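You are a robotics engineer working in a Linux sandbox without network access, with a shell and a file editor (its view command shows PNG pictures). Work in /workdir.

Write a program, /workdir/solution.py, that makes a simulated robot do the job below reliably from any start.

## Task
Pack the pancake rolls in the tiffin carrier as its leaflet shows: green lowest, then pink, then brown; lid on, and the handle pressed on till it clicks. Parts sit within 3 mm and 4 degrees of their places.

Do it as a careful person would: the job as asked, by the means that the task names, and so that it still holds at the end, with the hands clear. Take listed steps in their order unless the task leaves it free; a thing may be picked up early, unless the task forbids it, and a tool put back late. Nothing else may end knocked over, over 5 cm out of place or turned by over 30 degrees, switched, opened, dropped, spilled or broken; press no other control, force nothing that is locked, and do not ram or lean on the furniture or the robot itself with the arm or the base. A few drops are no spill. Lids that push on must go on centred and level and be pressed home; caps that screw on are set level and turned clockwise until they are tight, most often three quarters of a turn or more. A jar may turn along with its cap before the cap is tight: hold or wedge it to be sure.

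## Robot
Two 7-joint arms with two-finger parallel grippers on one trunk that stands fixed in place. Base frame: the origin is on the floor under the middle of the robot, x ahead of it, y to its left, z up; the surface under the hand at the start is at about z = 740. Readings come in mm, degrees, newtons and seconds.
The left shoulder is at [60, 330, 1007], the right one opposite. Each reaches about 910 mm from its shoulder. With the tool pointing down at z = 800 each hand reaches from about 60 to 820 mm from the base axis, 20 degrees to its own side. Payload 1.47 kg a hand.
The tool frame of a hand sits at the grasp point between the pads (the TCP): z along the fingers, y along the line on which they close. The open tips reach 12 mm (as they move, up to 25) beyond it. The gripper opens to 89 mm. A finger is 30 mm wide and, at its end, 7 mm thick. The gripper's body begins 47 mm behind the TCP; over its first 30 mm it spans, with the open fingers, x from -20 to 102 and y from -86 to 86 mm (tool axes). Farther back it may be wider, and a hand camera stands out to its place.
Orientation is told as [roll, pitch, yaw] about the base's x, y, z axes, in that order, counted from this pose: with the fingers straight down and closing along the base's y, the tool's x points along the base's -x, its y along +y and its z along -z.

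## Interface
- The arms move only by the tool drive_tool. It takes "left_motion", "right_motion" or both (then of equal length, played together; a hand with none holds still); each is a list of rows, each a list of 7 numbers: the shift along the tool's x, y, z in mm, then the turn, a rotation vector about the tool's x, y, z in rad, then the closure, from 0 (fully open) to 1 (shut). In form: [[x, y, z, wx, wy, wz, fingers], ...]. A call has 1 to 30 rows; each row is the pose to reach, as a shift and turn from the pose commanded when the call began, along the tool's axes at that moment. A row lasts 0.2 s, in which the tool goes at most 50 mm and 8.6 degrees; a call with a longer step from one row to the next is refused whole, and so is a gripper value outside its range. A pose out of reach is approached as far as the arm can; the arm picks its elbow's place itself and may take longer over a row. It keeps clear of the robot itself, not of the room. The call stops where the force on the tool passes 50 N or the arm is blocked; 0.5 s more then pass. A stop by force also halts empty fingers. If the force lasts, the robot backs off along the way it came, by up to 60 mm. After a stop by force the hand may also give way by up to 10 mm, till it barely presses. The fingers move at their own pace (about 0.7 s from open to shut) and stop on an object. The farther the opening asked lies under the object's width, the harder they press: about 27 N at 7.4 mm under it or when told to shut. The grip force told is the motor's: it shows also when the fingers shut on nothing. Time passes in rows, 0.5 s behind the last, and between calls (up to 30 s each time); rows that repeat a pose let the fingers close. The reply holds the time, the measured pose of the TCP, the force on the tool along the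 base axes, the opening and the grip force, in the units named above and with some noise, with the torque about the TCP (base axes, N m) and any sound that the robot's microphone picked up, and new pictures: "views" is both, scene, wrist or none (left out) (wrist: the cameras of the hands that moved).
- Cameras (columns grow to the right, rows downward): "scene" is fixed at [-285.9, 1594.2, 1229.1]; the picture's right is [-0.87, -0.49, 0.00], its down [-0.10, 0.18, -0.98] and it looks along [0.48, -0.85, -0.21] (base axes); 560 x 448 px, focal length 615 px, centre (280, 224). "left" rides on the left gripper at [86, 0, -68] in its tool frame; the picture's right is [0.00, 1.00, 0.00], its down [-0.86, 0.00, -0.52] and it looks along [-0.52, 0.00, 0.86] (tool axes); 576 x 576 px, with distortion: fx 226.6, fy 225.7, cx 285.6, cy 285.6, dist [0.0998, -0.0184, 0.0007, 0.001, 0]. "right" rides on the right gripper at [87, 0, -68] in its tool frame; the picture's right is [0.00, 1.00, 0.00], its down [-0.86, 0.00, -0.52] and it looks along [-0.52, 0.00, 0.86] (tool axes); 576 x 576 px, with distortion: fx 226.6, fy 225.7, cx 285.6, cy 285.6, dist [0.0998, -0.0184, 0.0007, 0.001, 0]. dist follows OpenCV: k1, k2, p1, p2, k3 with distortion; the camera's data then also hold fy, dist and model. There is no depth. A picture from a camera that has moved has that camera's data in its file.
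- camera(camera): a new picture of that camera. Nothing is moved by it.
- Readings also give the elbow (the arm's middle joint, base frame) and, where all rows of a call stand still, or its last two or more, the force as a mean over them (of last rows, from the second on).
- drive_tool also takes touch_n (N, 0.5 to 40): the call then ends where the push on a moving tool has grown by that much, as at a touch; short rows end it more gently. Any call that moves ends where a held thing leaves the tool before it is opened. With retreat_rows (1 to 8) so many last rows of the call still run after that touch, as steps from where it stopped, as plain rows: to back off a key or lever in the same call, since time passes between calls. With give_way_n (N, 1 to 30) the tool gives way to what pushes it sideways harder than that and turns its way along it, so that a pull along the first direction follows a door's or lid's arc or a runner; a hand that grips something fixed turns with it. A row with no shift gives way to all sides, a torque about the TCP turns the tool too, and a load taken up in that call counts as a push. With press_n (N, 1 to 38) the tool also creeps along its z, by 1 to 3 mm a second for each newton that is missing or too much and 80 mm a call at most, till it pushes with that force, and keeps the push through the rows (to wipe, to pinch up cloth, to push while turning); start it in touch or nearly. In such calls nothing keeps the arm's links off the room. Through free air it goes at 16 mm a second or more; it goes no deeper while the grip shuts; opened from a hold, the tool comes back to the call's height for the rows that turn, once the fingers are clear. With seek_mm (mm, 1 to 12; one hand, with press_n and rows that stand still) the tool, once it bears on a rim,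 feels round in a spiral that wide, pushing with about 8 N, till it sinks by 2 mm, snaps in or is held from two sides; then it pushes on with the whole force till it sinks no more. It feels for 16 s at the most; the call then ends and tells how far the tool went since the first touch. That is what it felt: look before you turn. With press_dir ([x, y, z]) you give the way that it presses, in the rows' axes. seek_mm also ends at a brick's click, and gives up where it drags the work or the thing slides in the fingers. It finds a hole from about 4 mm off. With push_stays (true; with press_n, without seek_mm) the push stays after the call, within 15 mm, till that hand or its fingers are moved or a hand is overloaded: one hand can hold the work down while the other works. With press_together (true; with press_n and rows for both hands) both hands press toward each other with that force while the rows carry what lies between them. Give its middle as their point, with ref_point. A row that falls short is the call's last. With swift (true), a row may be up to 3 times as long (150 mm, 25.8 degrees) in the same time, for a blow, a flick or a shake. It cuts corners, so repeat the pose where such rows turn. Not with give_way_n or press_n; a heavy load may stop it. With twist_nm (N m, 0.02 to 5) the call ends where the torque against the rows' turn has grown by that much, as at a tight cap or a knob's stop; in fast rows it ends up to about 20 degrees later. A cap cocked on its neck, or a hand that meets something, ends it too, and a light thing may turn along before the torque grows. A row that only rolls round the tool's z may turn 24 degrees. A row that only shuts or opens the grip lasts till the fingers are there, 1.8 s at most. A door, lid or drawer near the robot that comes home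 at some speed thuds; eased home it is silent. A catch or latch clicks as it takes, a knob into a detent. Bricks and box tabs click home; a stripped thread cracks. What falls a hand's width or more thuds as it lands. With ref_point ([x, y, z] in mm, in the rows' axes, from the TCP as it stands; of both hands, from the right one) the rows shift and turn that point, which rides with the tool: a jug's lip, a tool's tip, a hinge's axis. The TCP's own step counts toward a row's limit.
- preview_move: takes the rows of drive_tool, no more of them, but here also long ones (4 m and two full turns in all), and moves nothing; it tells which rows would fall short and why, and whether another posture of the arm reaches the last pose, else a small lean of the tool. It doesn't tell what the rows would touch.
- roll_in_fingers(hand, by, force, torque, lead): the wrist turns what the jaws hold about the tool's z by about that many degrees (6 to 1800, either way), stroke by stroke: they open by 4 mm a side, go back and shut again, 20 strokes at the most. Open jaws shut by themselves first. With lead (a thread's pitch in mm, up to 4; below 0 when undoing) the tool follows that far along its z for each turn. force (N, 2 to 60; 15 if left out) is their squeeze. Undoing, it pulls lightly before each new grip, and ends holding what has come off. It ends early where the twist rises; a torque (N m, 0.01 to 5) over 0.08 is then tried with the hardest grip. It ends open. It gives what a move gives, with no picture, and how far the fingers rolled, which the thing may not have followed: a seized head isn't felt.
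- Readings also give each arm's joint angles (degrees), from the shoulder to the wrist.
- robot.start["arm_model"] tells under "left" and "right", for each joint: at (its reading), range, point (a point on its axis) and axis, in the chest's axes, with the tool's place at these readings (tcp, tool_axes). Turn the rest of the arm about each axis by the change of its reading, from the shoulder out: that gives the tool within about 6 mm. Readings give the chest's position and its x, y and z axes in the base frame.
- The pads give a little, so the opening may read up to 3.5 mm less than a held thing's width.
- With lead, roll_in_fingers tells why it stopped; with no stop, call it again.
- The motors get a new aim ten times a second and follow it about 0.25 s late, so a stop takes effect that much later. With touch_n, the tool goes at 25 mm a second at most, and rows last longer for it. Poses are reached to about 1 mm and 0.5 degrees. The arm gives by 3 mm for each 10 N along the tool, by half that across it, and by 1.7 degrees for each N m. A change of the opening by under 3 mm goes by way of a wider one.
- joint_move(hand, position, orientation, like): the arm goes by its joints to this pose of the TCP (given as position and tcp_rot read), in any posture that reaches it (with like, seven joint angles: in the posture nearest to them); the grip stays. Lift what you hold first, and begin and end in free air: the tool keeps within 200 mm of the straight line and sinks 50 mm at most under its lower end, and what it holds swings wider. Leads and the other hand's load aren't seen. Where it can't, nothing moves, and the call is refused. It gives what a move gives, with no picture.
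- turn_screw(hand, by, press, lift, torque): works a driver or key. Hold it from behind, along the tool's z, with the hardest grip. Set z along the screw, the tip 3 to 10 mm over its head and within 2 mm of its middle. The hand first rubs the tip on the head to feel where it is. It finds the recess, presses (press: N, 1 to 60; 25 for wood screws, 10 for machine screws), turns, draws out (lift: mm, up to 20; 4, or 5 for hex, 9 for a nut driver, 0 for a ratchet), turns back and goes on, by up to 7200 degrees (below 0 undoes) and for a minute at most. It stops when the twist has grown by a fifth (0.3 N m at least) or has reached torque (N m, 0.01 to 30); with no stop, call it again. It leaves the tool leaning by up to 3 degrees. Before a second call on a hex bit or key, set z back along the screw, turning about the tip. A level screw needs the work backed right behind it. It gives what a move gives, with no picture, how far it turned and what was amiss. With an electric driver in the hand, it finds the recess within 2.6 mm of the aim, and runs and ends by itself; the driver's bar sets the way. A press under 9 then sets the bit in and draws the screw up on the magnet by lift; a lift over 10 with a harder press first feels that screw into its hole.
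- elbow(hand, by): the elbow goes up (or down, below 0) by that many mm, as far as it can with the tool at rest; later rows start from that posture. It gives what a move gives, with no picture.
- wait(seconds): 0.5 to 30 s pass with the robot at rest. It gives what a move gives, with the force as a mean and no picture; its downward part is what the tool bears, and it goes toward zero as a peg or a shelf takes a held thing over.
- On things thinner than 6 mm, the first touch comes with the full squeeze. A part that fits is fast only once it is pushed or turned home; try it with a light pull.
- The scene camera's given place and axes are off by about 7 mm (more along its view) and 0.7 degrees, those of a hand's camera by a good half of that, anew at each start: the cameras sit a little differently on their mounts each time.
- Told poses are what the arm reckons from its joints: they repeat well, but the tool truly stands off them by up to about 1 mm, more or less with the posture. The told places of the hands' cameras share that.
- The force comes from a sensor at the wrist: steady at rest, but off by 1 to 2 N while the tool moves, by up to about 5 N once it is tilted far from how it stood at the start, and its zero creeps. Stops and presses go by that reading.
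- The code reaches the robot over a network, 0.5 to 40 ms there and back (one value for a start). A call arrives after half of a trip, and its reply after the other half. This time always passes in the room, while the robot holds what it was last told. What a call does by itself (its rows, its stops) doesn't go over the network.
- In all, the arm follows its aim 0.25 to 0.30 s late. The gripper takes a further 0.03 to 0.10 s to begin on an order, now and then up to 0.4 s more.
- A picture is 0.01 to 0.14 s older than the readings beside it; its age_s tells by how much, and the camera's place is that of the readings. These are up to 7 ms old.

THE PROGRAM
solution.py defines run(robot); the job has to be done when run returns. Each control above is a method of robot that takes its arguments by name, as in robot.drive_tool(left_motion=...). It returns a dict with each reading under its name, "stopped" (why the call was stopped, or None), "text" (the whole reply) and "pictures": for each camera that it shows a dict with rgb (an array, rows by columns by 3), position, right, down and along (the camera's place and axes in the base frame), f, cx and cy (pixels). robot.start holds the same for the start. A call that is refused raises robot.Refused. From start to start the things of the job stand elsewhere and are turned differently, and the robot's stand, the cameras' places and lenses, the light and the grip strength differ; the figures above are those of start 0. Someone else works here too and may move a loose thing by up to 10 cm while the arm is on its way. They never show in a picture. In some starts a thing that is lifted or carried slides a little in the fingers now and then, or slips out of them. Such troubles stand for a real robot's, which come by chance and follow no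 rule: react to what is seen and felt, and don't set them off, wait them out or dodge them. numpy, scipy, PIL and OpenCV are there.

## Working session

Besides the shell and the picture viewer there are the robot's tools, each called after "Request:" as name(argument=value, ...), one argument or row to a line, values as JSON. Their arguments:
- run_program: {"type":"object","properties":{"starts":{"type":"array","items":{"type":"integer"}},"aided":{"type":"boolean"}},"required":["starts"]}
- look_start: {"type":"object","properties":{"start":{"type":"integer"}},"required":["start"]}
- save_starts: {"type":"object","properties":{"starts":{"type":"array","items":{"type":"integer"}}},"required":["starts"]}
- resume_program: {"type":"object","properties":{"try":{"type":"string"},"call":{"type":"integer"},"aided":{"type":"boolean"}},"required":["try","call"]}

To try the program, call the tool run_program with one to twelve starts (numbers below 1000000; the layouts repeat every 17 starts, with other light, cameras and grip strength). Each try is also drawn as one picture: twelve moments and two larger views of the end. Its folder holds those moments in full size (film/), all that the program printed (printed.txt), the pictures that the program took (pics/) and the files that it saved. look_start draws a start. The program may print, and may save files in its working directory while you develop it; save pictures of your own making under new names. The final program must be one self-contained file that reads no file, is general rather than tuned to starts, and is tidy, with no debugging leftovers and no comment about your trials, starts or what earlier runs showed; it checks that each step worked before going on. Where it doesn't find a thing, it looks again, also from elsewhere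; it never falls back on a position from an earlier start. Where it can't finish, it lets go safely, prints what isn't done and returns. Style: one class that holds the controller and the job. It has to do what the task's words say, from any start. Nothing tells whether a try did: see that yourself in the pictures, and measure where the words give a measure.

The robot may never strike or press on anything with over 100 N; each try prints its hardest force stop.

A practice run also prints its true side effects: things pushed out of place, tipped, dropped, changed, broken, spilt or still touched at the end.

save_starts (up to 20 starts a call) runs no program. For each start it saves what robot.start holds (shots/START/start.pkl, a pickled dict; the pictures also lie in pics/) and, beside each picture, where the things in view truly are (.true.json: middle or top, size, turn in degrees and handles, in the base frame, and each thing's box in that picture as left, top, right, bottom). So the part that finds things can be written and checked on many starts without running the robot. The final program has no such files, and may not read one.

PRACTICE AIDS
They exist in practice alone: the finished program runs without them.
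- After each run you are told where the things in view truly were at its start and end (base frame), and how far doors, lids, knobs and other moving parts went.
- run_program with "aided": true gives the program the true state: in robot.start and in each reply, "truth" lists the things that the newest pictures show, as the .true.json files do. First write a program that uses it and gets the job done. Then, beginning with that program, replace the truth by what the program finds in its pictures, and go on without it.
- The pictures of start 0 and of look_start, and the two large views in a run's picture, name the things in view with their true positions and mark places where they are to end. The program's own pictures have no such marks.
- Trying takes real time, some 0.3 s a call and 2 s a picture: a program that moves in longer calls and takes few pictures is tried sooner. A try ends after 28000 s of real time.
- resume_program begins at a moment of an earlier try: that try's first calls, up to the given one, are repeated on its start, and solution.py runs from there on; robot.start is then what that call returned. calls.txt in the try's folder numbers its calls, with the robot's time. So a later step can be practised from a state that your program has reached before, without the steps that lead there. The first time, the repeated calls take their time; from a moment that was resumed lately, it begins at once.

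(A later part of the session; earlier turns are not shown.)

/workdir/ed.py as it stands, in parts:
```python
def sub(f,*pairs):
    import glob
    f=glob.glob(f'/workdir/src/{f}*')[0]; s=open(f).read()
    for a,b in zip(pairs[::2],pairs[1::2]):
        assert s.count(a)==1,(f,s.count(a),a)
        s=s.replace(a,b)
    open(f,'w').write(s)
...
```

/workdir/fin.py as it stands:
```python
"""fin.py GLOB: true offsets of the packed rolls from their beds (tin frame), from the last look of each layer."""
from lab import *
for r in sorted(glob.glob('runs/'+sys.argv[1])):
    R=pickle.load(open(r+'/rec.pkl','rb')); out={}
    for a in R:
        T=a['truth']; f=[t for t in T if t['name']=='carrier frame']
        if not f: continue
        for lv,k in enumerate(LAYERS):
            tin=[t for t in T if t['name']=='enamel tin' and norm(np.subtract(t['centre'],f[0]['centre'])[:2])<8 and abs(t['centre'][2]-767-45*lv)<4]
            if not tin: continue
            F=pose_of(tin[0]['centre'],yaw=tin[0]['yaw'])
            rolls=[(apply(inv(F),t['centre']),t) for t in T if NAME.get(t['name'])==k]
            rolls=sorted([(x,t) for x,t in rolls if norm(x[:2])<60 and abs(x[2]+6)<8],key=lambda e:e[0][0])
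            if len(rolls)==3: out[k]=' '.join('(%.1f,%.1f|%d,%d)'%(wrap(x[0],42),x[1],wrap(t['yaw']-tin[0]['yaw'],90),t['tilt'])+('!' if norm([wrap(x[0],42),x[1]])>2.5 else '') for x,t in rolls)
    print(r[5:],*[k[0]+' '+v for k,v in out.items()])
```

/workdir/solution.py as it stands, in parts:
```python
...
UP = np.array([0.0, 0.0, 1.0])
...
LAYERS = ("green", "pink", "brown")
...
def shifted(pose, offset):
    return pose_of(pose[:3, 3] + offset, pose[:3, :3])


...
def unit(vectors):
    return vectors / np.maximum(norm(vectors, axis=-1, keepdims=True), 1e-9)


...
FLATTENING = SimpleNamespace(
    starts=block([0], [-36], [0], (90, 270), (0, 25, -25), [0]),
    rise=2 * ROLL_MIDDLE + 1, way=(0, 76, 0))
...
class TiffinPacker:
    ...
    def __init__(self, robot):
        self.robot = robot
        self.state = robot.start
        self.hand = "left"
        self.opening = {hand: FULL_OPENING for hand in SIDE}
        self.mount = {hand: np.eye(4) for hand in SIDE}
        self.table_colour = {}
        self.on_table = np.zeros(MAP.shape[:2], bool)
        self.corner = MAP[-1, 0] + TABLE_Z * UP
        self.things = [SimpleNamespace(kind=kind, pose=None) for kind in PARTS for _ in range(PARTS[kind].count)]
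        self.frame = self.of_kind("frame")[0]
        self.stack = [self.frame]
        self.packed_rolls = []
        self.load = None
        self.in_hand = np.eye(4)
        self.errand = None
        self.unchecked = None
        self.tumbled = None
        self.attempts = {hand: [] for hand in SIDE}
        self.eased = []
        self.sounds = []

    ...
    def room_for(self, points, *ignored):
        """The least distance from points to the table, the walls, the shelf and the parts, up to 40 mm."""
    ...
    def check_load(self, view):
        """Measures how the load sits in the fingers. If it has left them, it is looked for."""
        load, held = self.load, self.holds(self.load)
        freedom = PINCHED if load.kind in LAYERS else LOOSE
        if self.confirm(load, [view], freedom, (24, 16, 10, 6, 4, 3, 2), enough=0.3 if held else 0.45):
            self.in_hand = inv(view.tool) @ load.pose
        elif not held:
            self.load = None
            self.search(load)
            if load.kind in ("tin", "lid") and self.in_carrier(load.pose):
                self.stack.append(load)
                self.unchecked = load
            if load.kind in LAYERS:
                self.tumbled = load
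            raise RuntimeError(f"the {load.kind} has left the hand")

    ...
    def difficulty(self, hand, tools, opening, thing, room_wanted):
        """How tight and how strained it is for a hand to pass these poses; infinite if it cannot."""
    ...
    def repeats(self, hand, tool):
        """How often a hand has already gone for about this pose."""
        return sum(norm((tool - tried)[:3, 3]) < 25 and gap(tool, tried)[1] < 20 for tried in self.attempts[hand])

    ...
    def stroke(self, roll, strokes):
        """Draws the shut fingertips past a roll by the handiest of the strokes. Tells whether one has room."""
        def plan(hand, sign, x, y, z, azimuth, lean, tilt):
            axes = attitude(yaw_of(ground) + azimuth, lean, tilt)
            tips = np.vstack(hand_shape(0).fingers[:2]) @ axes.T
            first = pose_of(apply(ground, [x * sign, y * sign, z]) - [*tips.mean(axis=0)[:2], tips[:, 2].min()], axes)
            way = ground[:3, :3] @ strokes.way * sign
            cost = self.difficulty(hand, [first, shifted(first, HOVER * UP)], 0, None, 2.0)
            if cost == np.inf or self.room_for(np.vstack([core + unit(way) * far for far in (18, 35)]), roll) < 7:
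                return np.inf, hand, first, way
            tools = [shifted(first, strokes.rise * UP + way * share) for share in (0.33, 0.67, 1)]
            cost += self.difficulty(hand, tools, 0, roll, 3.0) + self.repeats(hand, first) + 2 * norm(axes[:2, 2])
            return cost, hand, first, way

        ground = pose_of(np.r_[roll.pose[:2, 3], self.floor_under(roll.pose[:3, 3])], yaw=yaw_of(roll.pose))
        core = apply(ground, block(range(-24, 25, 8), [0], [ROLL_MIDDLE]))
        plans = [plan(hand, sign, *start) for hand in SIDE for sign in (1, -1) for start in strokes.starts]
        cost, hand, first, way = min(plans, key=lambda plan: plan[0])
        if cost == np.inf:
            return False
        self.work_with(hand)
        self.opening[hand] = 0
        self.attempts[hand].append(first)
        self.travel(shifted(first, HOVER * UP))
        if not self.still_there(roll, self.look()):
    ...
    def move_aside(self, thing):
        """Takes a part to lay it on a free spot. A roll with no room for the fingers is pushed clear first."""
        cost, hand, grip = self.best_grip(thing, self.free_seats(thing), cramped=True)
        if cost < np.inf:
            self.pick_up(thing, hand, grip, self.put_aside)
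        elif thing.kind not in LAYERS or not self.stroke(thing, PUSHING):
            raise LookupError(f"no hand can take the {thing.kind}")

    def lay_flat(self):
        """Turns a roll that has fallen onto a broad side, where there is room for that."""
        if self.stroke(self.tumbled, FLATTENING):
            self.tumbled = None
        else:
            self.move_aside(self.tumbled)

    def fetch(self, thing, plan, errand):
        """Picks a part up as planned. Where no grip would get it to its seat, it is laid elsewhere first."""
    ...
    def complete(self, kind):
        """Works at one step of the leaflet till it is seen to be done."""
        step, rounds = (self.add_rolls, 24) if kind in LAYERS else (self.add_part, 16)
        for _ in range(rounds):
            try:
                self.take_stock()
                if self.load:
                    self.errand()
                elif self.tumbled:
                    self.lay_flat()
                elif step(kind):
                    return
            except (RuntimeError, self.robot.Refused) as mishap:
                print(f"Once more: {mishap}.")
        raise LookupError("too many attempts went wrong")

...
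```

```bash
cd /workdir; cat ed.py; python - <<'EOF'
from ed import *
sub('60','''                self.tumbled = load
''','''                self.stroke(load, FLATTENING)
''')
sub('30','''        self.tumbled = None
''','')
sub('80','''    def lay_flat(self):
        """Turns a roll that has fallen onto a broad side, where there is room for that."""
        if self.stroke(self.tumbled, FLATTENING):
            self.tumbled = None
        else:
            self.move_aside(self.tumbled)

''','','''                elif self.tumbled:
                    self.lay_flat()
''','')
sub('70','''            if cost == np.inf or self.room_for(np.vstack([core + unit(way) * far for far in (18, 35)]), roll) < 7:
                return np.inf, hand, first, way
            tools = [shifted(first, strokes.rise * UP + way * share) for share in (0.33, 0.67, 1)]
            cost += self.difficulty(hand, tools, 0, roll, 3.0) + self.repeats(hand, first) + 2 * norm(axes[:2, 2])
            return cost, hand, first, way
''','''            if cost == np.inf or self.room_for(np.vstack([core + unit(way) * far for far in (18, 35)]), *rolls) < 7:
                return np.inf, hand, first, way
            tools = [shifted(first, strokes.rise * UP + way * share) for share in (0.33, 0.67, 1)]
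            cost += self.difficulty(hand, tools, 0, roll, 3.0) + self.repeats(hand, first) + 2 * norm(axes[:2, 2])
            return cost + 3 * unit(way) @ unit((self.frame.pose - ground)[:3, 3]), hand, first, way
''','''        plans = [plan(hand, sign''','''        rolls = [thing for thing in self.things if thing.kind in LAYERS]
        plans = [plan(hand, sign''')
EOF
cat src/*.py dev.py > solution.py; python -c "import solution"; sleep 400; tail -42 /tmp/plansim.txt | cut -c1-360
```

```text
def sub(f,*pairs):
    import glob
    f=glob.glob(f'/workdir/src/{f}*')[0]; s=open(f).read()
    for a,b in zip(pairs[::2],pairs[1::2]):
        assert s.count(a)==1,(f,s.count(a),a)
        s=s.replace(a,b)
    open(f,'w').write(s)
def meth(f,name,new):
    import glob,re
    f=glob.glob(f'/workdir/src/{f}*')[0]; s=open(f).read()
    m=re.search(r'(    @\w+\n)?    def '+name+r'\(.*?(?=\n    def |\n    @|\n    # ---|\n\ndef |\Z)',s,re.S); assert m,name
    open(f,'w').write(s[:m.start()]+new.lstrip('\n')+s[m.end()+(0 if new else 1):])
   pics 78 calls 223 t 41
    [-169  -68   15   42  -11   28 -120   14 -408    0] [ -17  -14  147  143   77   95  104   51 -182    0] elbows 42
start 8 [609.  61.] -84
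The carrier is packed.
   ti/l [45,0,12] 0.0 | gr/r [-144,15,25] 1.9 | gr/r [-25,-15,25] 2.4 | gr/l [-105,-7,10] 0.9 | ti/l [45,0,12] 0.0 | pi/r [-25,15,25] 1.6 | pi/r [72,-15,25] 1.5 | pi/r [1,0,10] 0.1 | ti/l [45,0,20] 0.0 | br/r [-52,15,19] 1.3 | br/r [-22,-15,10] 1.4 | br/r [-15,0,10] 0.1 | li/l [90,0,15] 0.0 | ha/r [90,0,25] 0.2
   pics 78 calls 229 t 39
    [-162  -67   18   35  -12    9 -115   16 -413    0] [ -27  -14  140  153  107   98  141   51 -177    2] elbows 48
start 9 [680.  54.] -19
The carrier is packed.
   ti/l [45,0,12] 0.0 | gr/r [-26,15,25] 1.4 | gr/r [89,-15,25] 1.6 | gr/r [-97,0,19] 0.3 | ti/l [45,0,12] 0.0 | pi/r [-120,15,25] 1.6 | pi/r [-2,-15,25] 1.8 | pi/r [-136,0,19] 0.5 | ti/l [45,0,12] 0.0 | br/r [-17,15,19] 1.3 | br/r [24,-15,25] 1.6 | br/r [-69,0,19] 0.5 | li/l [90,0,15] 0.0 | ha/r [-93,-10,15] 0.6
   pics 78 calls 237 t 30
    [-161  -63   24   45  -17   13 -123   14 -399    0] [ -21  -14  151  147  107   98  115   51 -221    1] elbows 58
start 10 [723.  63.] 94
The carrier is packed.
   ti/l [45,0,12] 0.0 | gr/r [-48,15,31] 1.7 | gr/r [1,-15,25] 1.5 | gr/l [-3,0,10] 0.3 | ti/l [45,0,12] 0.0 | pi/r [-96,15,31] 1.7 | pi/r [41,-15,25] 1.5 | pi/l [-85,0,10] 0.3 | ti/l [45,0,3] 0.6 | br/r [-1,-15,25] 1.6 | br/r [3,15,25] 3.5 | br/r [50,0,25] 0.8 | li/l [10,0,15] 0.1 | ha/r [77,20,25] 1.4
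   pics 78 calls 226 t 31
    [-161  -67   22   40   -7   -3 -133   15 -425    0] [ -34  -15  152  142  100   95  105   51 -201    1] elbows 47
start 11 [608.  70.] -90
The carrier is packed.
   br/l [0,20,12] -1.0 | ti/l [45,0,12] 0.0 | gr/r [-33,15,25] 1.5 | gr/r [51,-15,25] 1.6 | gr/r [-74,0,10] 0.1 | ti/l [45,0,12] 0.0 | pi/r [17,15,25] 1.7 | pi/r [35,-15,25] 1.5 | pi/r [2,0,10] 0.1 | ti/l [45,0,12] 0.0 | br/r [116,-18,0] 1.6 | br/l [-22,15,19] 1.3 | br/l [-45,0,0] 0.5 | li/l [90,0,15] 0.0 | ha/r [73,10,15] 0.2
   pics 81 calls 253 t 37
    [-161  -61   18   53   -4   17 -122   15 -409    0] [  -9  -14  141  149   87   89  107   50 -176    1] elbows 61
start 12 [608.  70.] -90
The carrier is packed.
   ti/l [45,0,12] 0.0 | gr/r [-111,15,25] 1.5 | gr/r [14,-15,25] 1.6 | gr/r [-19,0,10] 0.2 | ti/l [45,0,12] 0.0 | pi/r [-113,15,25] 1.5 | pi/l [62,-15,25] 1.5 | pi/r [-71,0,10] 0.1 | ti/l [45,0,12] 0.0 | br/r [90,-15,19] 1.3 | br/r [44,15,19] 1.5 | br/r [-78,0,10] 0.2 | li/l [90,0,15] 0.0 | ha/r [90,10,15] 0.2
   pics 78 calls 237 t 34
    [-161  -60   19   59  -13   23 -116   15 -409    0] [ -29  -14  139  146   98  103  107   51 -187    1] elbows 59
start 14 [595.  41.] -90
The carrier is packed.
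   ti/l [45,0,12] 0.0 | gr/r [-10,15,25] 1.4 | gr/r [-87,-18,25] 3.5 | gr/r [1,0,10] 0.4 | ti/l [45,0,12] 0.0 | pi/r [-77,15,25] 1.4 | pi/r [40,-15,25] 1.5 | pi/l [-55,0,10] 0.1 | ti/l [45,0,20] 0.0 | br/r [23,15,10] 1.4 | br/r [47,-15,19] 1.3 | br/l [-43,0,10] 0.3 | li/l [90,0,15] 0.0 | ha/r [90,0,15] 0.1
   pics 78 calls 232 t 38
    [-162  -67   15   42  -17   15 -109   16 -420    0] [  -3  -15  147  154   86   96  135   50 -191    2] elbows 57
start 15 [655.   6.] -89
The carrier is packed.
   br/l [33,15,24] -1.0 | ti/l [45,0,12] 0.0 | gr/r [-117,15,25] 1.5 | gr/r [0,-15,25] 1.6 | gr/r [39,0,10] 0.1 | ti/l [45,0,12] 0.0 | pi/r [32,15,25] 1.6 | pi/l [-40,-15,25] 1.6 | pi/r [-22,0,10] 0.4 | ti/l [45,0,3] 0.2 | br/l [-55,-15,10] 1.4 | br/r [-79,15,19] 1.3 | br/l [-44,0,10] 0.1 | li/l [-10,0,15] 0.0 | ha/r [92,10,15] 0.2
   pics 81 calls 250 t 40
    [-160  -69   22   52  -15   18 -112   12 -427    0] [ -23  -12  151  150   97  106  108   51 -200    1] elbows 58
start 16 [744.  51.] 178
The carrier is packed.
   ti/l [51,0,20] 0.1 | gr/l [-76,-15,25] 1.8 | gr/l [6,7,37] 3.7 | gr/l [-23,-7,19] 0.9 | ti/l [51,0,20] 0.3 | pi/r [-2,18,25] 2.6 | pi/r [21,-7,37] 3.6 | pi/r [-89,15,31] 1.8 | ti/l [51,0,20] 0.0 | br/r [32,18,31] 2.6 | br/l [-78,7,31] 4.1 | br/r [-59,7,31] 2.0 | li/l [-44,0,25] 0.2 | ha/r [-90,-20,25] 1.2
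   pics 78 calls 235 t 33
    [-168  -71   26   23  -18   16 -134 -139 -396    0] [ -26  -14  155  145  115  100  112   50 -225    5] elbows 54
```

Request:
run_program(
  starts=[35,36,38,39,40,41,43,44,45,47,49,50],
  aided=true,
)

```text
start 35: the program ran to its end; ended at 968 s after 518 calls; force stops 0; side effects: none; picture: runs/042_start35/film.png
truly, at the start (base frame, mm): carrier frame middle [652.0, 112.0, 830.0], turned -96.0 degrees; enamel tin middle [593.0, 330.0, 766.0], turned -135.0 degrees; green pancake roll middle [494.0, 121.0, 752.0], turned -23.0 degrees; green pancake roll middle [559.0, -262.0, 756.0], turned -27.0 degrees; green pancake roll middle [776.0, 116.0, 752.0], turned 63.0 degrees; enamel tin middle [593.0, 510.0, 766.0], turned -135.0 degrees; pink pancake roll middle [628.0, -51.0, 756.0], turned 68.0 degrees; pink pancake roll middle [648.0, -153.0, 756.0], turned -108.0 degrees; pink pancake roll middle [765.0, -297.0, 756.0], turned 9.0 degrees; enamel tin middle [767.0, 330.0, 766.0], turned -135.0 degrees; brown pancake roll middle [411.0, -93.0, 752.0], turned 49.0 degrees; brown pancake roll middle [476.0, 35.0, 752.0], turned 137.0 degrees; brown pancake roll middle [404.0, -312.0, 752.0], turned 0.0 degrees; enamel lid middle [767.0, 510.0, 762.0], turned -90.0 degrees; carrier handle middle [719.0, -108.0, 778.0], turned -79.0 degrees; white parts tray middle [668.0, -170.0, 746.0], turned -90.0 degrees
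truly, at the end (base frame, mm): carrier frame middle [652.0, 112.0, 830.0], turned -96.0 degrees; enamel tin middle [651.0, 113.0, 767.0], turned -96.0 degrees; enamel tin middle [653.0, 113.0, 812.0], turned 85.0 degrees; enamel tin middle [653.0, 113.0, 857.0], turned -95.0 degrees; enamel lid middle [653.0, 113.0, 891.0], turned -95.0 degrees; carrier handle middle [652.0, 112.0, 936.0], turned -96.0 degrees
The carrier is packed.

start 36: the program ran to its end; ended at 1317 s after 817 calls; force stops 0; side effects: none; picture: runs/042_start36/film.png
truly, at the start (base frame, mm): carrier frame middle [587.0, 65.0, 830.0], turned 87.0 degrees; enamel tin middle [543.0, 280.0, 766.0], turned -135.0 degrees; green pancake roll middle [729.0, 53.0, 752.0], turned -135.0 degrees; green pancake roll middle [444.0, -393.0, 752.0], turned 90.0 degrees; green pancake roll middle [624.0, -235.0, 756.0], turned -86.0 degrees; enamel tin middle [543.0, 460.0, 766.0], turned -135.0 degrees; pink pancake roll middle [542.0, -181.0, 756.0], turned 126.0 degrees; pink pancake roll middle [396.0, -7.0, 752.0], turned 15.0 degrees; pink pancake roll middle [600.0, -458.0, 752.0], turned -84.0 degrees; enamel tin middle [717.0, 280.0, 766.0], turned -135.0 degrees; brown pancake roll middle [375.0, -230.0, 752.0], turned -177.0 degrees; brown pancake roll middle [444.0, 76.0, 752.0], turned 18.0 degrees; brown pancake roll middle [557.0, -273.0, 756.0], turned 52.0 degrees; enamel lid middle [717.0, 460.0, 762.0], turned -90.0 degrees; carrier handle middle [728.0, -220.0, 778.0], turned -90.0 degrees; white parts tray middle [618.0, -220.0, 746.0], turned -90.0 degrees
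truly, at the end (base frame, mm): carrier frame middle [581.0, 60.0, 830.0], turned 79.0 degrees; enamel tin middle [582.0, 61.0, 767.0], turned -101.0 degrees; enamel tin middle [581.0, 61.0, 812.0], turned 79.0 degrees; enamel tin middle [581.0, 60.0, 857.0], turned -101.0 degrees; enamel lid middle [581.0, 61.0, 891.0], turned -99.0 degrees; carrier handle middle [581.0, 60.0, 936.0], turned -101.0 degrees; red parts tray middle [630.0, 370.0, 746.0], turned -90.0 degrees; white parts tray middle [618.0, -220.0, 746.0], turned -90.0 degrees; red checked napkin middle [555.0, 636.0, 763.0], its own corners [[554.0, 731.0, 741.0], [655.0, 673.0, 741.0], [584.0, 586.0, 744.0], [464.0, 652.0, 741.0]], 19% lying open
Once more: the tin did not go down the posts.
Once more: the tin did not go down the posts.
Once more: the tin did not go down the posts.
Once more: the tin did not go down the posts.
Once more: the tin did not go down the posts.
Once more: the tin did not go down the posts.
Once more: the tin did not go down the posts.
Once more: the tin did not go down the posts.
Once more: the tin did not go down the posts.
Once more: the tin did not go down the posts.
Once more: the tin did not go down the posts.
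Once more: the tin did not go down the posts.
Once more: the tin did not go down the posts.
The carrier is packed.

start 38: the program ran to its end; ended at 1065 s after 591 calls; force stops 0; side effects: none; picture: runs/042_start38/film.png
truly, at the start (base frame, mm): carrier frame middle [655.0, 120.0, 830.0], turned -90.0 degrees; enamel tin middle [593.0, 331.0, 766.0], turned -135.0 degrees; green pancake roll middle [493.0, 91.0, 752.0], turned -89.0 degrees; green pancake roll middle [582.0, -213.0, 756.0], turned 63.0 degrees; green pancake roll middle [598.0, -91.0, 756.0], turned -40.0 degrees; enamel tin middle [593.0, 511.0, 766.0], turned -135.0 degrees; pink pancake roll middle [517.0, -404.0, 752.0], turned -176.0 degrees; pink pancake roll middle [568.0, -284.0, 756.0], turned 0.0 degrees; pink pancake roll middle [674.0, -234.0, 756.0], turned -42.0 degrees; enamel tin middle [767.0, 330.0, 766.0], turned -135.0 degrees; brown pancake roll middle [497.0, -102.0, 752.0], turned -94.0 degrees; brown pancake roll middle [769.0, 112.0, 752.0], turned 80.0 degrees; brown pancake roll middle [474.0, -246.0, 752.0], turned -13.0 degrees; enamel lid middle [767.0, 510.0, 762.0], turned -90.0 degrees; carrier handle middle [778.0, -170.0, 778.0], turned -90.0 degrees; white parts tray middle [668.0, -170.0, 746.0], turned -90.0 degrees
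truly, at the end (base frame, mm): carrier frame middle [655.0, 120.0, 830.0], turned -90.0 degrees; enamel tin middle [655.0, 120.0, 767.0], turned -89.0 degrees; enamel tin middle [655.0, 119.0, 812.0], turned 90.0 degrees; enamel tin middle [656.0, 119.0, 857.0], turned -90.0 degrees; enamel lid middle [656.0, 119.0, 891.0], turned -89.0 degrees; carrier handle middle [655.0, 120.0, 936.0], turned -90.0 degrees
Once more: the pink has left the hand.
Once more: the brown has been moved.
The carrier is packed.

start 39: the program ran to its end; ended at 874 s after 459 calls; force stops 0; side effects: none; picture: runs/042_start39/film.png
truly, at the start (base frame, mm): carrier frame middle [638.0, 110.0, 830.0], turned -87.0 degrees; enamel tin middle [593.0, 330.0, 766.0], turned -135.0 degrees; green pancake roll middle [568.0, -56.0, 756.0], turned -3.0 degrees; green pancake roll middle [478.0, -198.0, 752.0], turned -38.0 degrees; green pancake roll middle [635.0, -357.0, 752.0], turned -6.0 degrees; enamel tin middle [593.0, 510.0, 766.0], turned -135.0 degrees; pink pancake roll middle [434.0, -5.0, 752.0], turned 86.0 degrees; pink pancake roll middle [568.0, -249.0, 756.0], turned -94.0 degrees; pink pancake roll middle [675.0, -198.0, 756.0], turned 2.0 degrees; enamel tin middle [767.0, 330.0, 766.0], turned -135.0 degrees; brown pancake roll middle [587.0, -126.0, 756.0], turned -99.0 degrees; brown pancake roll middle [784.0, 41.0, 752.0], turned -3.0 degrees; brown pancake roll middle [675.0, -255.0, 756.0], turned 3.0 degrees; enamel lid middle [767.0, 510.0, 762.0], turned -90.0 degrees; carrier handle middle [721.0, -97.0, 778.0], turned -145.0 degrees; red parts tray middle [680.0, 420.0, 746.0], turned -90.0 degrees
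truly, at the end (base frame, mm): carrier frame middle [638.0, 110.0, 830.0], turned -87.0 degrees; enamel tin middle [638.0, 109.0, 767.0], turned -87.0 degrees; enamel tin middle [638.0, 109.0, 812.0], turned 93.0 degrees; enamel tin middle [637.0, 111.0, 857.0], turned -87.0 degrees; enamel lid middle [637.0, 111.0, 891.0], turned -87.0 degrees; carrier handle middle [638.0, 110.0, 936.0], turned -87.0 degrees
The carrier is packed.

start 40: the program ran to its end; ended at 967 s after 552 calls; force stops 0; side effects: none; picture: runs/042_start40/film.png
truly, at the start (base frame, mm): carrier frame middle [448.0, 41.0, 830.0], turned -3.0 degrees; enamel tin middle [564.0, 279.0, 766.0], turned -134.0 degrees; green pancake roll middle [604.0, -259.0, 756.0], turned 121.0 degrees; green pancake roll middle [517.0, -195.0, 756.0], turned -147.0 degrees; green pancake roll middle [653.0, -182.0, 756.0], turned -3.0 degrees; enamel tin middle [560.0, 459.0, 766.0], turned -134.0 degrees; pink pancake roll middle [626.0, -105.0, 756.0], turned -62.0 degrees; pink pancake roll middle [655.0, -474.0, 752.0], turned -75.0 degrees; pink pancake roll middle [697.0, 80.0, 752.0], turned -120.0 degrees; enamel tin middle [738.0, 283.0, 766.0], turned -134.0 degrees; brown pancake roll middle [423.0, -141.0, 752.0], turned 171.0 degrees; brown pancake roll middle [621.0, 102.0, 752.0], turned -107.0 degrees; brown pancake roll middle [511.0, -279.0, 756.0], turned 69.0 degrees; enamel lid middle [734.0, 463.0, 762.0], turned -89.0 degrees; carrier handle middle [326.0, -260.0, 774.0], turned 43.0 degrees; white parts tray middle [618.0, -220.0, 746.0], turned -90.0 degrees
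truly, at the end (base frame, mm): carrier frame middle [449.0, 41.0, 830.0], turned -3.0 degrees; enamel tin middle [450.0, 41.0, 767.0], turned 177.0 degrees; enamel tin middle [449.0, 41.0, 812.0], turned 177.0 degrees; enamel tin middle [449.0, 41.0, 857.0], turned 178.0 degrees; enamel lid middle [450.0, 41.0, 891.0], turned 134.0 degrees; carrier handle middle [449.0, 41.0, 936.0], turned 178.0 degrees; white parts tray middle [618.0, -220.0, 746.0], turned -90.0 degrees; red parts tray middle [649.0, 371.0, 746.0], turned -89.0 degrees
Once more: something has been moved at the tin.
Once more: the pink has left the hand.
Once more: the hand was stopped on its way.
The carrier is packed.

start 41: the program ran to its end; ended at 818 s after 430 calls; force stops 0; side effects: none; picture: runs/042_start41/film.png
truly, at the start (base frame, mm): carrier frame middle [657.0, 108.0, 830.0], turned -89.0 degrees; enamel tin middle [593.0, 330.0, 766.0], turned -135.0 degrees; green pancake roll middle [509.0, 108.0, 752.0], turned -101.0 degrees; green pancake roll middle [578.0, -394.0, 752.0], turned -95.0 degrees; green pancake roll middle [624.0, -128.0, 756.0], turned -122.0 degrees; enamel tin middle [593.0, 510.0, 766.0], turned -135.0 degrees; pink pancake roll middle [801.0, -226.0, 756.0], turned 96.0 degrees; pink pancake roll middle [365.0, -110.0, 752.0], turned 125.0 degrees; pink pancake roll middle [675.0, -198.0, 756.0], turned 2.0 degrees; enamel tin middle [767.0, 330.0, 766.0], turned -135.0 degrees; brown pancake roll middle [421.0, -8.0, 752.0], turned -70.0 degrees; brown pancake roll middle [607.0, -35.0, 756.0], turned -12.0 degrees; brown pancake roll middle [728.0, -288.0, 756.0], turned 152.0 degrees; enamel lid middle [767.0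, 510.0, 762.0], turned -90.0 degrees; carrier handle middle [785.0, -77.0, 776.0], turned -76.0 degrees; white parts tray middle [668.0, -170.0, 746.0], turned -90.0 degrees
truly, at the end (base frame, mm): carrier frame middle [657.0, 108.0, 830.0], turned -89.0 degrees; enamel tin middle [657.0, 108.0, 767.0], turned 91.0 degrees; enamel tin middle [658.0, 108.0, 812.0], turned 90.0 degrees; enamel tin middle [656.0, 107.0, 857.0], turned -89.0 degrees; enamel lid middle [656.0, 107.0, 891.0], turned -89.0 degrees; carrier handle middle [657.0, 108.0, 936.0], turned -89.0 degrees
The carrier is packed.

start 43: the program ran to its end; ended at 428 s after 233 calls; force stops 0; side effects: none; picture: runs/042_start43/film.png
truly, at the start (base frame, mm): carrier frame middle [680.0, 54.0, 830.0], turned -19.0 degrees; enamel tin middle [543.0, 280.0, 766.0], turned -135.0 degrees; green pancake roll middle [505.0, -298.0, 756.0], turned -97.0 degrees; green pancake roll middle [382.0, -154.0, 752.0], turned 89.0 degrees; green pancake roll middle [645.0, -207.0, 756.0], turned 154.0 degrees; enamel tin middle [543.0, 460.0, 766.0], turned -135.0 degrees; pink pancake roll middle [518.0, -163.0, 756.0], turned -2.0 degrees; pink pancake roll middle [351.0, -252.0, 752.0], turned -120.0 degrees; pink pancake roll middle [579.0, -467.0, 752.0], turned 44.0 degrees; enamel tin middle [717.0, 280.0, 766.0], turned -135.0 degrees; brown pancake roll middle [423.0, -68.0, 752.0], turned -17.0 degrees; brown pancake roll middle [578.0, -320.0, 756.0], turned 111.0 degrees; brown pancake roll middle [697.0, -311.0, 756.0], turned -156.0 degrees; enamel lid middle [717.0, 460.0, 762.0], turned -90.0 degrees; carrier handle middle [730.0, -171.0, 778.0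], turned -93.0 degrees; white parts tray middle [618.0, -220.0, 746.0], turned -90.0 degrees
truly, at the end (base frame, mm): carrier frame middle [680.0, 54.0, 830.0], turned -19.0 degrees; enamel tin middle [678.0, 56.0, 767.0], turned 161.0 degrees; green pancake roll middle [710.0, 29.0, 761.0], turned 67.0 degrees; green pancake roll middle [638.0, 69.0, 761.0], turned 71.0 degrees; green pancake roll middle [645.0, -207.0, 756.0], turned 154.0 degrees; enamel tin middle [543.0, 460.0, 766.0], turned -135.0 degrees; pink pancake roll middle [518.0, -163.0, 756.0], turned -2.0 degrees; pink pancake roll middle [351.0, -252.0, 752.0], turned -120.0 degrees; pink pancake roll middle [579.0, -467.0, 752.0], turned 44.0 degrees; enamel tin middle [717.0, 280.0, 766.0], turned -135.0 degrees; brown pancake roll middle [423.0, -68.0, 752.0], turned -17.0 degrees; brown pancake roll middle [578.0, -320.0, 756.0], turned 111.0 degrees; brown pancake roll middle [697.0, -311.0, 756.0], turned -156.0 degrees; enamel lid middle [717.0, 460.0, 762.0], turned -90.0 degrees; carrier handle middle [730.0, -171.0, 778.0], turned -93.0 degrees; red parts tray middle [630.0, 370.0, 746.0], turned -90.0 degrees
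Not done: green, tin, pink, tin, brown, lid, handle (no hand can take the green).

start 44: the program ran to its end; ended at 795 s after 422 calls; force stops 0; side effects: none; picture: runs/042_start44/film.png
truly, at the start (base frame, mm): carrier frame middle [723.0, 63.0, 830.0], turned 94.0 degrees; enamel tin middle [593.0, 280.0, 766.0], turned -135.0 degrees; green pancake roll middle [568.0, -106.0, 756.0], turned -3.0 degrees; green pancake roll middle [562.0, -292.0, 756.0], turned 132.0 degrees; green pancake roll middle [675.0, -191.0, 756.0], turned 1.0 degrees; enamel tin middle [593.0, 460.0, 766.0], turned -135.0 degrees; pink pancake roll middle [495.0, 68.0, 752.0], turned -85.0 degrees; pink pancake roll middle [457.0, -214.0, 752.0], turned 84.0 degrees; pink pancake roll middle [676.0, -287.0, 756.0], turned -139.0 degrees; enamel tin middle [767.0, 280.0, 766.0], turned -135.0 degrees; brown pancake roll middle [568.0, -220.0, 756.0], turned -1.0 degrees; brown pancake roll middle [765.0, -153.0, 756.0], turned 50.0 degrees; brown pancake roll middle [585.0, -357.0, 756.0], turned 3.0 degrees; enamel lid middle [767.0, 460.0, 762.0], turned -90.0 degrees; carrier handle middle [763.0, -336.0, 776.0], turned -103.0 degrees; white parts tray middle [668.0, -220.0, 746.0], turned -90.0 degrees
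truly, at the end (base frame, mm): carrier frame middle [723.0, 63.0, 830.0], turned 94.0 degrees; enamel tin middle [724.0, 63.0, 767.0], turned 94.0 degrees; enamel tin middle [723.0, 65.0, 812.0], turned 94.0 degrees; enamel tin middle [723.0, 65.0, 857.0], turned -86.0 degrees; enamel lid middle [723.0, 65.0, 891.0], turned -129.0 degrees; carrier handle middle [723.0, 63.0, 936.0], turned -86.0 degrees
The carrier is packed.

start 45: the program ran to its end; ended at 1034 s after 563 calls; force stops 0; side effects: none; picture: runs/042_start45/film.png
truly, at the start (base frame, mm): carrier frame middle [608.0, 70.0, 830.0], turned -90.0 degrees; enamel tin middle [543.0, 280.0, 766.0], turned -135.0 degrees; green pancake roll middle [497.0, -138.0, 756.0], turned 51.0 degrees; green pancake roll middle [710.0, -319.0, 756.0], turned -75.0 degrees; green pancake roll middle [641.0, -182.0, 756.0], turned 147.0 degrees; enamel tin middle [543.0, 460.0, 766.0], turned -135.0 degrees; pink pancake roll middle [401.0, 26.0, 752.0], turned -163.0 degrees; pink pancake roll middle [554.0, -312.0, 756.0], turned 35.0 degrees; pink pancake roll middle [625.0, -248.0, 756.0], turned 2.0 degrees; enamel tin middle [717.0, 280.0, 766.0], turned -135.0 degrees; brown pancake roll middle [385.0, -231.0, 752.0], turned 116.0 degrees; brown pancake roll middle [739.0, 119.0, 752.0], turned -22.0 degrees; brown pancake roll middle [584.0, -45.0, 752.0], turned 0.0 degrees; enamel lid middle [717.0, 460.0, 762.0], turned -90.0 degrees; carrier handle middle [745.0, -62.0, 776.0], turned -107.0 degrees; red parts tray middle [630.0, 370.0, 746.0], turned -90.0 degrees
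truly, at the end (base frame, mm): carrier frame middle [608.0, 70.0, 830.0], turned -90.0 degrees; enamel tin middle [610.0, 70.0, 767.0], turned 90.0 degrees; enamel tin middle [609.0, 70.0, 812.0], turned 90.0 degrees; enamel tin middle [609.0, 71.0, 857.0], turned -89.0 degrees; enamel lid middle [609.0, 72.0, 891.0], turned -134.0 degrees; carrier handle middle [608.0, 70.0, 936.0], turned -89.0 degrees; red parts tray middle [630.0, 370.0, 746.0], turned -90.0 degrees; white parts tray middle [618.0, -220.0, 746.0], turned -90.0 degrees; red checked napkin middle [555.0, 636.0, 763.0], its own corners [[555.0, 730.0, 741.0], [655.0, 673.0, 741.0], [584.0, 586.0, 744.0], [464.0, 651.0, 741.0]], 19% lying open
Once more: something has been moved at the green.
The carrier is packed.

start 47: the program ran to its end; ended at 1058 s after 610 calls; force stops 0; side effects: none; picture: runs/042_start47/film.png
truly, at the start (base frame, mm): carrier frame middle [416.0, -36.0, 830.0], turned -95.0 degrees; enamel tin middle [543.0, 180.0, 766.0], turned -135.0 degrees; green pancake roll middle [721.0, -380.0, 756.0], turned 82.0 degrees; green pancake roll middle [516.0, -342.0, 756.0], turned 86.0 degrees; green pancake roll middle [521.0, -251.0, 756.0], turned -73.0 degrees; enamel tin middle [543.0, 360.0, 766.0], turned -135.0 degrees; pink pancake roll middle [535.0, -168.0, 756.0], turned -180.0 degrees; pink pancake roll middle [518.0, -425.0, 756.0], turned -1.0 degrees; pink pancake roll middle [651.0, -195.0, 756.0], turned -108.0 degrees; enamel tin middle [717.0, 180.0, 766.0], turned -135.0 degrees; brown pancake roll middle [475.0, -503.0, 752.0], turned -177.0 degrees; brown pancake roll middle [715.0, -281.0, 756.0], turned 88.0 degrees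; brown pancake roll middle [626.0, -363.0, 756.0], turned 65.0 degrees; enamel lid middle [717.0, 360.0, 762.0], turned -90.0 degrees; carrier handle middle [659.0, -75.0, 774.0], turned 16.0 degrees; red parts tray middle [630.0, 270.0, 746.0], turned -90.0 degrees
truly, at the end (base frame, mm): carrier frame middle [415.0, -36.0, 830.0], turned -95.0 degrees; enamel tin middle [416.0, -36.0, 767.0], turned 85.0 degrees; enamel tin middle [415.0, -37.0, 812.0], turned 87.0 degrees; pink pancake roll middle [414.0, -78.0, 806.0], turned 176.0 degrees; enamel tin middle [415.0, -37.0, 857.0], turned 86.0 degrees; enamel lid middle [416.0, -36.0, 891.0], turned 175.0 degrees; carrier handle middle [415.0, -36.0, 936.0], turned 85.0 degrees; red checked napkin middle [555.0, 536.0, 763.0], its own corners [[554.0, 631.0, 741.0], [655.0, 573.0, 741.0], [584.0, 486.0, 744.0], [464.0, 552.0, 741.0]], 19% lying open; white parts tray middle [619.0, -312.0, 746.0], turned -91.0 degrees; red parts tray middle [630.0, 270.0, 746.0], turned -90.0 degrees
Once more: the hand was stopped on its way.
The carrier is packed.

start 49: the program ran to its end; ended at 1230 s after 668 calls; force stops 0; side effects: none; picture: runs/042_start49/film.png
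truly, at the start (base frame, mm): carrier frame middle [655.0, 6.0, 830.0], turned -89.0 degrees; enamel tin middle [593.0, 230.0, 766.0], turned -135.0 degrees; green pancake roll middle [556.0, -315.0, 756.0], turned 63.0 degrees; green pancake roll middle [443.0, -112.0, 752.0], turned -141.0 degrees; green pancake roll middle [624.0, -226.0, 756.0], turned 180.0 degrees; enamel tin middle [593.0, 410.0, 766.0], turned -135.0 degrees; pink pancake roll middle [454.0, -446.0, 752.0], turned 158.0 degrees; pink pancake roll middle [651.0, -145.0, 756.0], turned -40.0 degrees; pink pancake roll middle [673.0, -398.0, 756.0], turned -148.0 degrees; enamel tin middle [767.0, 230.0, 766.0], turned -135.0 degrees; brown pancake roll middle [783.0, 28.0, 752.0], turned 33.0 degrees; brown pancake roll middle [532.0, -45.0, 752.0], turned -55.0 degrees; brown pancake roll middle [447.0, -218.0, 752.0], turned 101.0 degrees; enamel lid middle [767.0, 410.0, 762.0], turned -90.0 degrees; carrier handle middle [755.0, -183.0, 776.0], turned -88.0 degrees; white parts tray middle [668.0, -270.0, 746.0], turned -90.0 degrees
truly, at the end (base frame, mm): carrier frame middle [591.0, 35.0, 830.0], turned -90.0 degrees; enamel tin middle [592.0, 35.0, 767.0], turned 90.0 degrees; enamel tin middle [592.0, 35.0, 812.0], turned 90.0 degrees; enamel tin middle [591.0, 36.0, 857.0], turned 89.0 degrees; enamel lid middle [591.0, 36.0, 891.0], turned -140.0 degrees; carrier handle middle [591.0, 35.0, 936.0], turned -91.0 degrees; red checked napkin middle [605.0, 586.0, 763.0], its own corners [[604.0, 681.0, 741.0], [705.0, 623.0, 741.0], [634.0, 536.0, 744.0], [514.0, 602.0, 741.0]], 19% lying open
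Once more: the carrier has been moved.
Once more: the brown has left the hand.
Once more: the fingers met something beside the brown.
Once more: the fingers met something beside the brown.
Once more: the fingers met something beside the brown.
Once more: the fingers met something beside the brown.
Once more: the brown has left the hand.
Once more: the handle has left the hand.
The carrier is packed.

start 50: the program ran to its end; ended at 1272 s after 747 calls; force stops 0; side effects: none; picture: runs/042_start50/film.png
truly, at the start (base frame, mm): carrier frame middle [744.0, 51.0, 830.0], turned 179.0 degrees; enamel tin middle [581.0, 270.0, 766.0], turned -129.0 degrees; green pancake roll middle [504.0, 90.0, 752.0], turned 104.0 degrees; green pancake roll middle [563.0, 5.0, 752.0], turned -23.0 degrees; green pancake roll middle [671.0, -155.0, 756.0], turned -174.0 degrees; enamel tin middle [564.0, 449.0, 766.0], turned -129.0 degrees; pink pancake roll middle [568.0, -163.0, 756.0], turned -2.0 degrees; pink pancake roll middle [570.0, -291.0, 756.0], turned 91.0 degrees; pink pancake roll middle [700.0, -244.0, 756.0], turned -159.0 degrees; enamel tin middle [755.0, 287.0, 766.0], turned -129.0 degrees; brown pancake roll middle [710.0, -321.0, 756.0], turned -59.0 degrees; brown pancake roll middle [467.0, -161.0, 752.0], turned 102.0 degrees; brown pancake roll middle [585.0, -441.0, 752.0], turned -148.0 degrees; enamel lid middle [737.0, 466.0, 762.0], turned -84.0 degrees; carrier handle middle [778.0, -220.0, 778.0], turned -90.0 degrees; white parts tray middle [668.0, -220.0, 746.0], turned -90.0 degrees
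truly, at the end (base frame, mm): carrier frame middle [744.0, 52.0, 830.0], turned 178.0 degrees; enamel tin middle [743.0, 51.0, 767.0], turned 178.0 degrees; enamel tin middle [743.0, 51.0, 812.0], turned 177.0 degrees; pink pancake roll middle [786.0, 48.0, 806.0], turned -92.0 degrees; enamel tin middle [449.0, 29.0, 762.0], turned -97.0 degrees; brown pancake roll middle [710.0, -321.0, 756.0], turned -59.0 degrees; brown pancake roll middle [467.0, -161.0, 752.0], turned 102.0 degrees; brown pancake roll middle [585.0, -441.0, 752.0], turned -148.0 degrees; enamel lid middle [737.0, 466.0, 762.0], turned -84.0 degrees; carrier handle middle [778.0, -220.0, 778.0], turned -90.0 degrees; red parts tray middle [659.0, 368.0, 746.0], turned -84.0 degrees
Once more: the tin did not go down the posts.
Once more: the tin did not go down the posts.
Once more: the hand was stopped on its way.
Once more: the tin has left the hand.
Once more: the tin did not go down the posts.
Once more: the tin did not go down the posts.
Once more: the tin did not go down the posts.
Once more: the tin did not go down the posts.
Once more: the tin did not go down the posts.
Once more: the tin did not go down the posts.
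Once more: the tin did not go down the posts.
Once more: the tin did not go down the posts.
Once more: the tin did not go down the posts.
Once more: the tin did not go down the posts.
Once more: the tin did not go down the posts.
Once more: the tin did not go down the posts.
Not done: tin, brown, lid, handle (too many attempts went wrong).
```

```bash
cd /workdir; for s in 35 36 38 39 40 41 43 44 45 47 49 50; do echo -n "$s: "; grep '^END' runs/042_start$s/log.txt | sed -E 's/^END.*\) \[/[/' | cut -c1-420; done; python fin.py '042*' | cut -c1-200
```

```text
35: [] calls 518 pics 97 t 968.1 cpu 130 elbow -270.1
36: ['#108 the tin did not go down the posts', '#138 the tin did not go down the posts', '#161 the tin did not go down the posts', '#184 the tin did not go down the posts', '#206 the tin did not go down the posts', '#228 the tin did not go down the posts', '#250 the tin did not go down the posts', '#272 the tin did not go down the posts', '#294 the tin did not go down the posts', '#316 the tin did not go down the posts',
38: ['#252 the pink has left the hand', '#485 the brown has been moved'] calls 591 pics 110 t 1065.2 cpu 120 elbow -264.0
39: [] calls 459 pics 94 t 874.0 cpu 100 elbow -267.0
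40: ['#82 something has been moved at the tin', '#345 the pink has left the hand', '#424 the hand was stopped on its way'] calls 552 pics 105 t 967.2 cpu 122 elbow -339.0
41: [] calls 430 pics 90 t 817.7 cpu 105 elbow -268.0
43: ['#231 no hand can take the green'] calls 233 pics 37 t 428.4 cpu 75 elbow -269.9
44: [] calls 422 pics 90 t 795.4 cpu 108 elbow -272.9
45: ['#140 something has been moved at the green'] calls 563 pics 103 t 1033.7 cpu 120 elbow -265.1
47: ['#476 the hand was stopped on its way'] calls 610 pics 105 t 1057.6 cpu 115 elbow -362.9
49: ['#77 the carrier has been moved', '#458 the brown has left the hand', '#471 the fingers met something beside the brown', '#478 the fingers met something beside the brown', '#507 the fingers met something beside the brown', '#517 the fingers met something beside the brown', '#543 the brown has left the hand', '#628 the handle has left the hand'] calls 668 pics 126 t 1229.7 cpu 144 elbow -282.1
50: ['#303 the tin did not go down the posts', '#326 the tin did not go down the posts', '#454 the hand was stopped on its way', '#459 the tin has left the hand', '#489 the tin did not go down the posts', '#511 the tin did not go down the posts', '#533 the tin did not go down the posts', '#555 the tin did not go down the posts', '#577 the tin did not go down the posts', '#599 the tin did not go down the posts', '#621 the
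042_start35 g (0.7,0.7|0,0) (-1.0,-0.1|0,0) (0.2,0.4|0,0) p (0.7,1.4|-1,0) (-0.1,1.0|0,0) (-0.8,-0.4|0,0) b (1.0,-1.6|0,0) (-0.1,1.0|0,0) (0.1,0.7|0,0)
042_start36 g (0.2,0.0|-1,0) (0.2,-1.0|0,0) (-0.0,-1.0|0,0) p (-0.8,-0.2|-1,0) (-0.0,0.0|0,0) (0.9,-0.8|-1,0) b (-0.9,0.8|0,0) (0.0,0.0|0,0) (-1.6,1.7|0,0)
042_start38 g (1.0,-0.3|-1,0) (1.0,-1.0|-1,0) (-0.0,-0.7|1,0) p (0.0,0.0|1,0) (0.0,-1.0|-1,0) (-1.0,0.0|-1,1) b (0.0,0.0|0,0) (-1.0,1.0|0,0) (0.0,0.0|-1,0)
042_start39 g (0.9,-0.9|0,0) (1.1,0.9|0,0) (1.0,-0.3|0,0) p (0.0,1.2|1,0) (-1.1,-0.9|0,0) (-1.0,-0.1|0,0) b (1.0,0.1|0,0) (1.0,-0.1|0,0) (0.2,1.8|1,0)
042_start40 g (1.9,0.9|1,0) (0.1,-1.0|0,0) (-1.0,0.1|-1,1) p (0.0,-1.2|1,0) (0.0,0.0|0,180) (-1.0,0.1|0,0) b (1.0,0.6|0,0) (0.0,-1.0|-1,0) (-1.0,0.4|0,0)
042_start41 g (1.0,-0.3|0,1) (-1.0,-1.0|0,0) (0.0,0.3|0,0) p (0.0,1.0|-1,0) (0.0,0.0|-1,0) (0.0,1.0|-1,0) b (0.0,0.7|-1,0) (0.0,0.0|0,0) (-1.0,0.3|0,0)
042_start43
042_start44 g (1.0,0.9|1,0) (-0.9,1.1|0,0) (1.2,1.0|-1,0) p (-1.1,0.0|1,0) (0.0,0.0|0,0) (0.0,-0.9|0,0) b (-0.2,-2.1|0,0) (-0.0,0.0|1,0) (-0.8,1.1|1,0)
042_start45 g (-0.0,0.0|1,0) (0.0,-2.0|0,0) (0.0,1.0|0,0) p (-1.0,0.0|0,0) (1.0,0.0|0,0) (0.0,1.0|0,0) b (-0.0,-0.3|0,0) (1.0,-0.0|-1,0) (0.0,0.3|0,0)
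042_start47 g (0.8,0.4|1,0) (0.1,-1.0|0,0) (0.2,-0.3|0,0) p (1.0,-1.1|-1,0) (1.0,0.1|0,0) (0.1,-0.8|-1,0) b (-0.1,0.1|0,0) (-1.0,-0.1|0,0) (-0.8,-1.1|-1,0)
042_start49 g (1.0,-1.0|1,0) (0.0,1.0|0,0) (2.0,0.0|-1,0) p (2.0,0.0|0,0) (1.0,-1.0|0,0) (0.0,0.0|0,0) b (1.0,1.3|0,0) (1.0,0.0|0,1) (-1.0,0.7|-1,0)
042_start50 g (1.0,-1.4|-1,0) (1.0,-1.0|-1,0) (1.0,-0.5|0,0) p (-1.1,0.7|1,0) (-1.0,-0.1|0,0) (1.0,1.3|-1,1)
```

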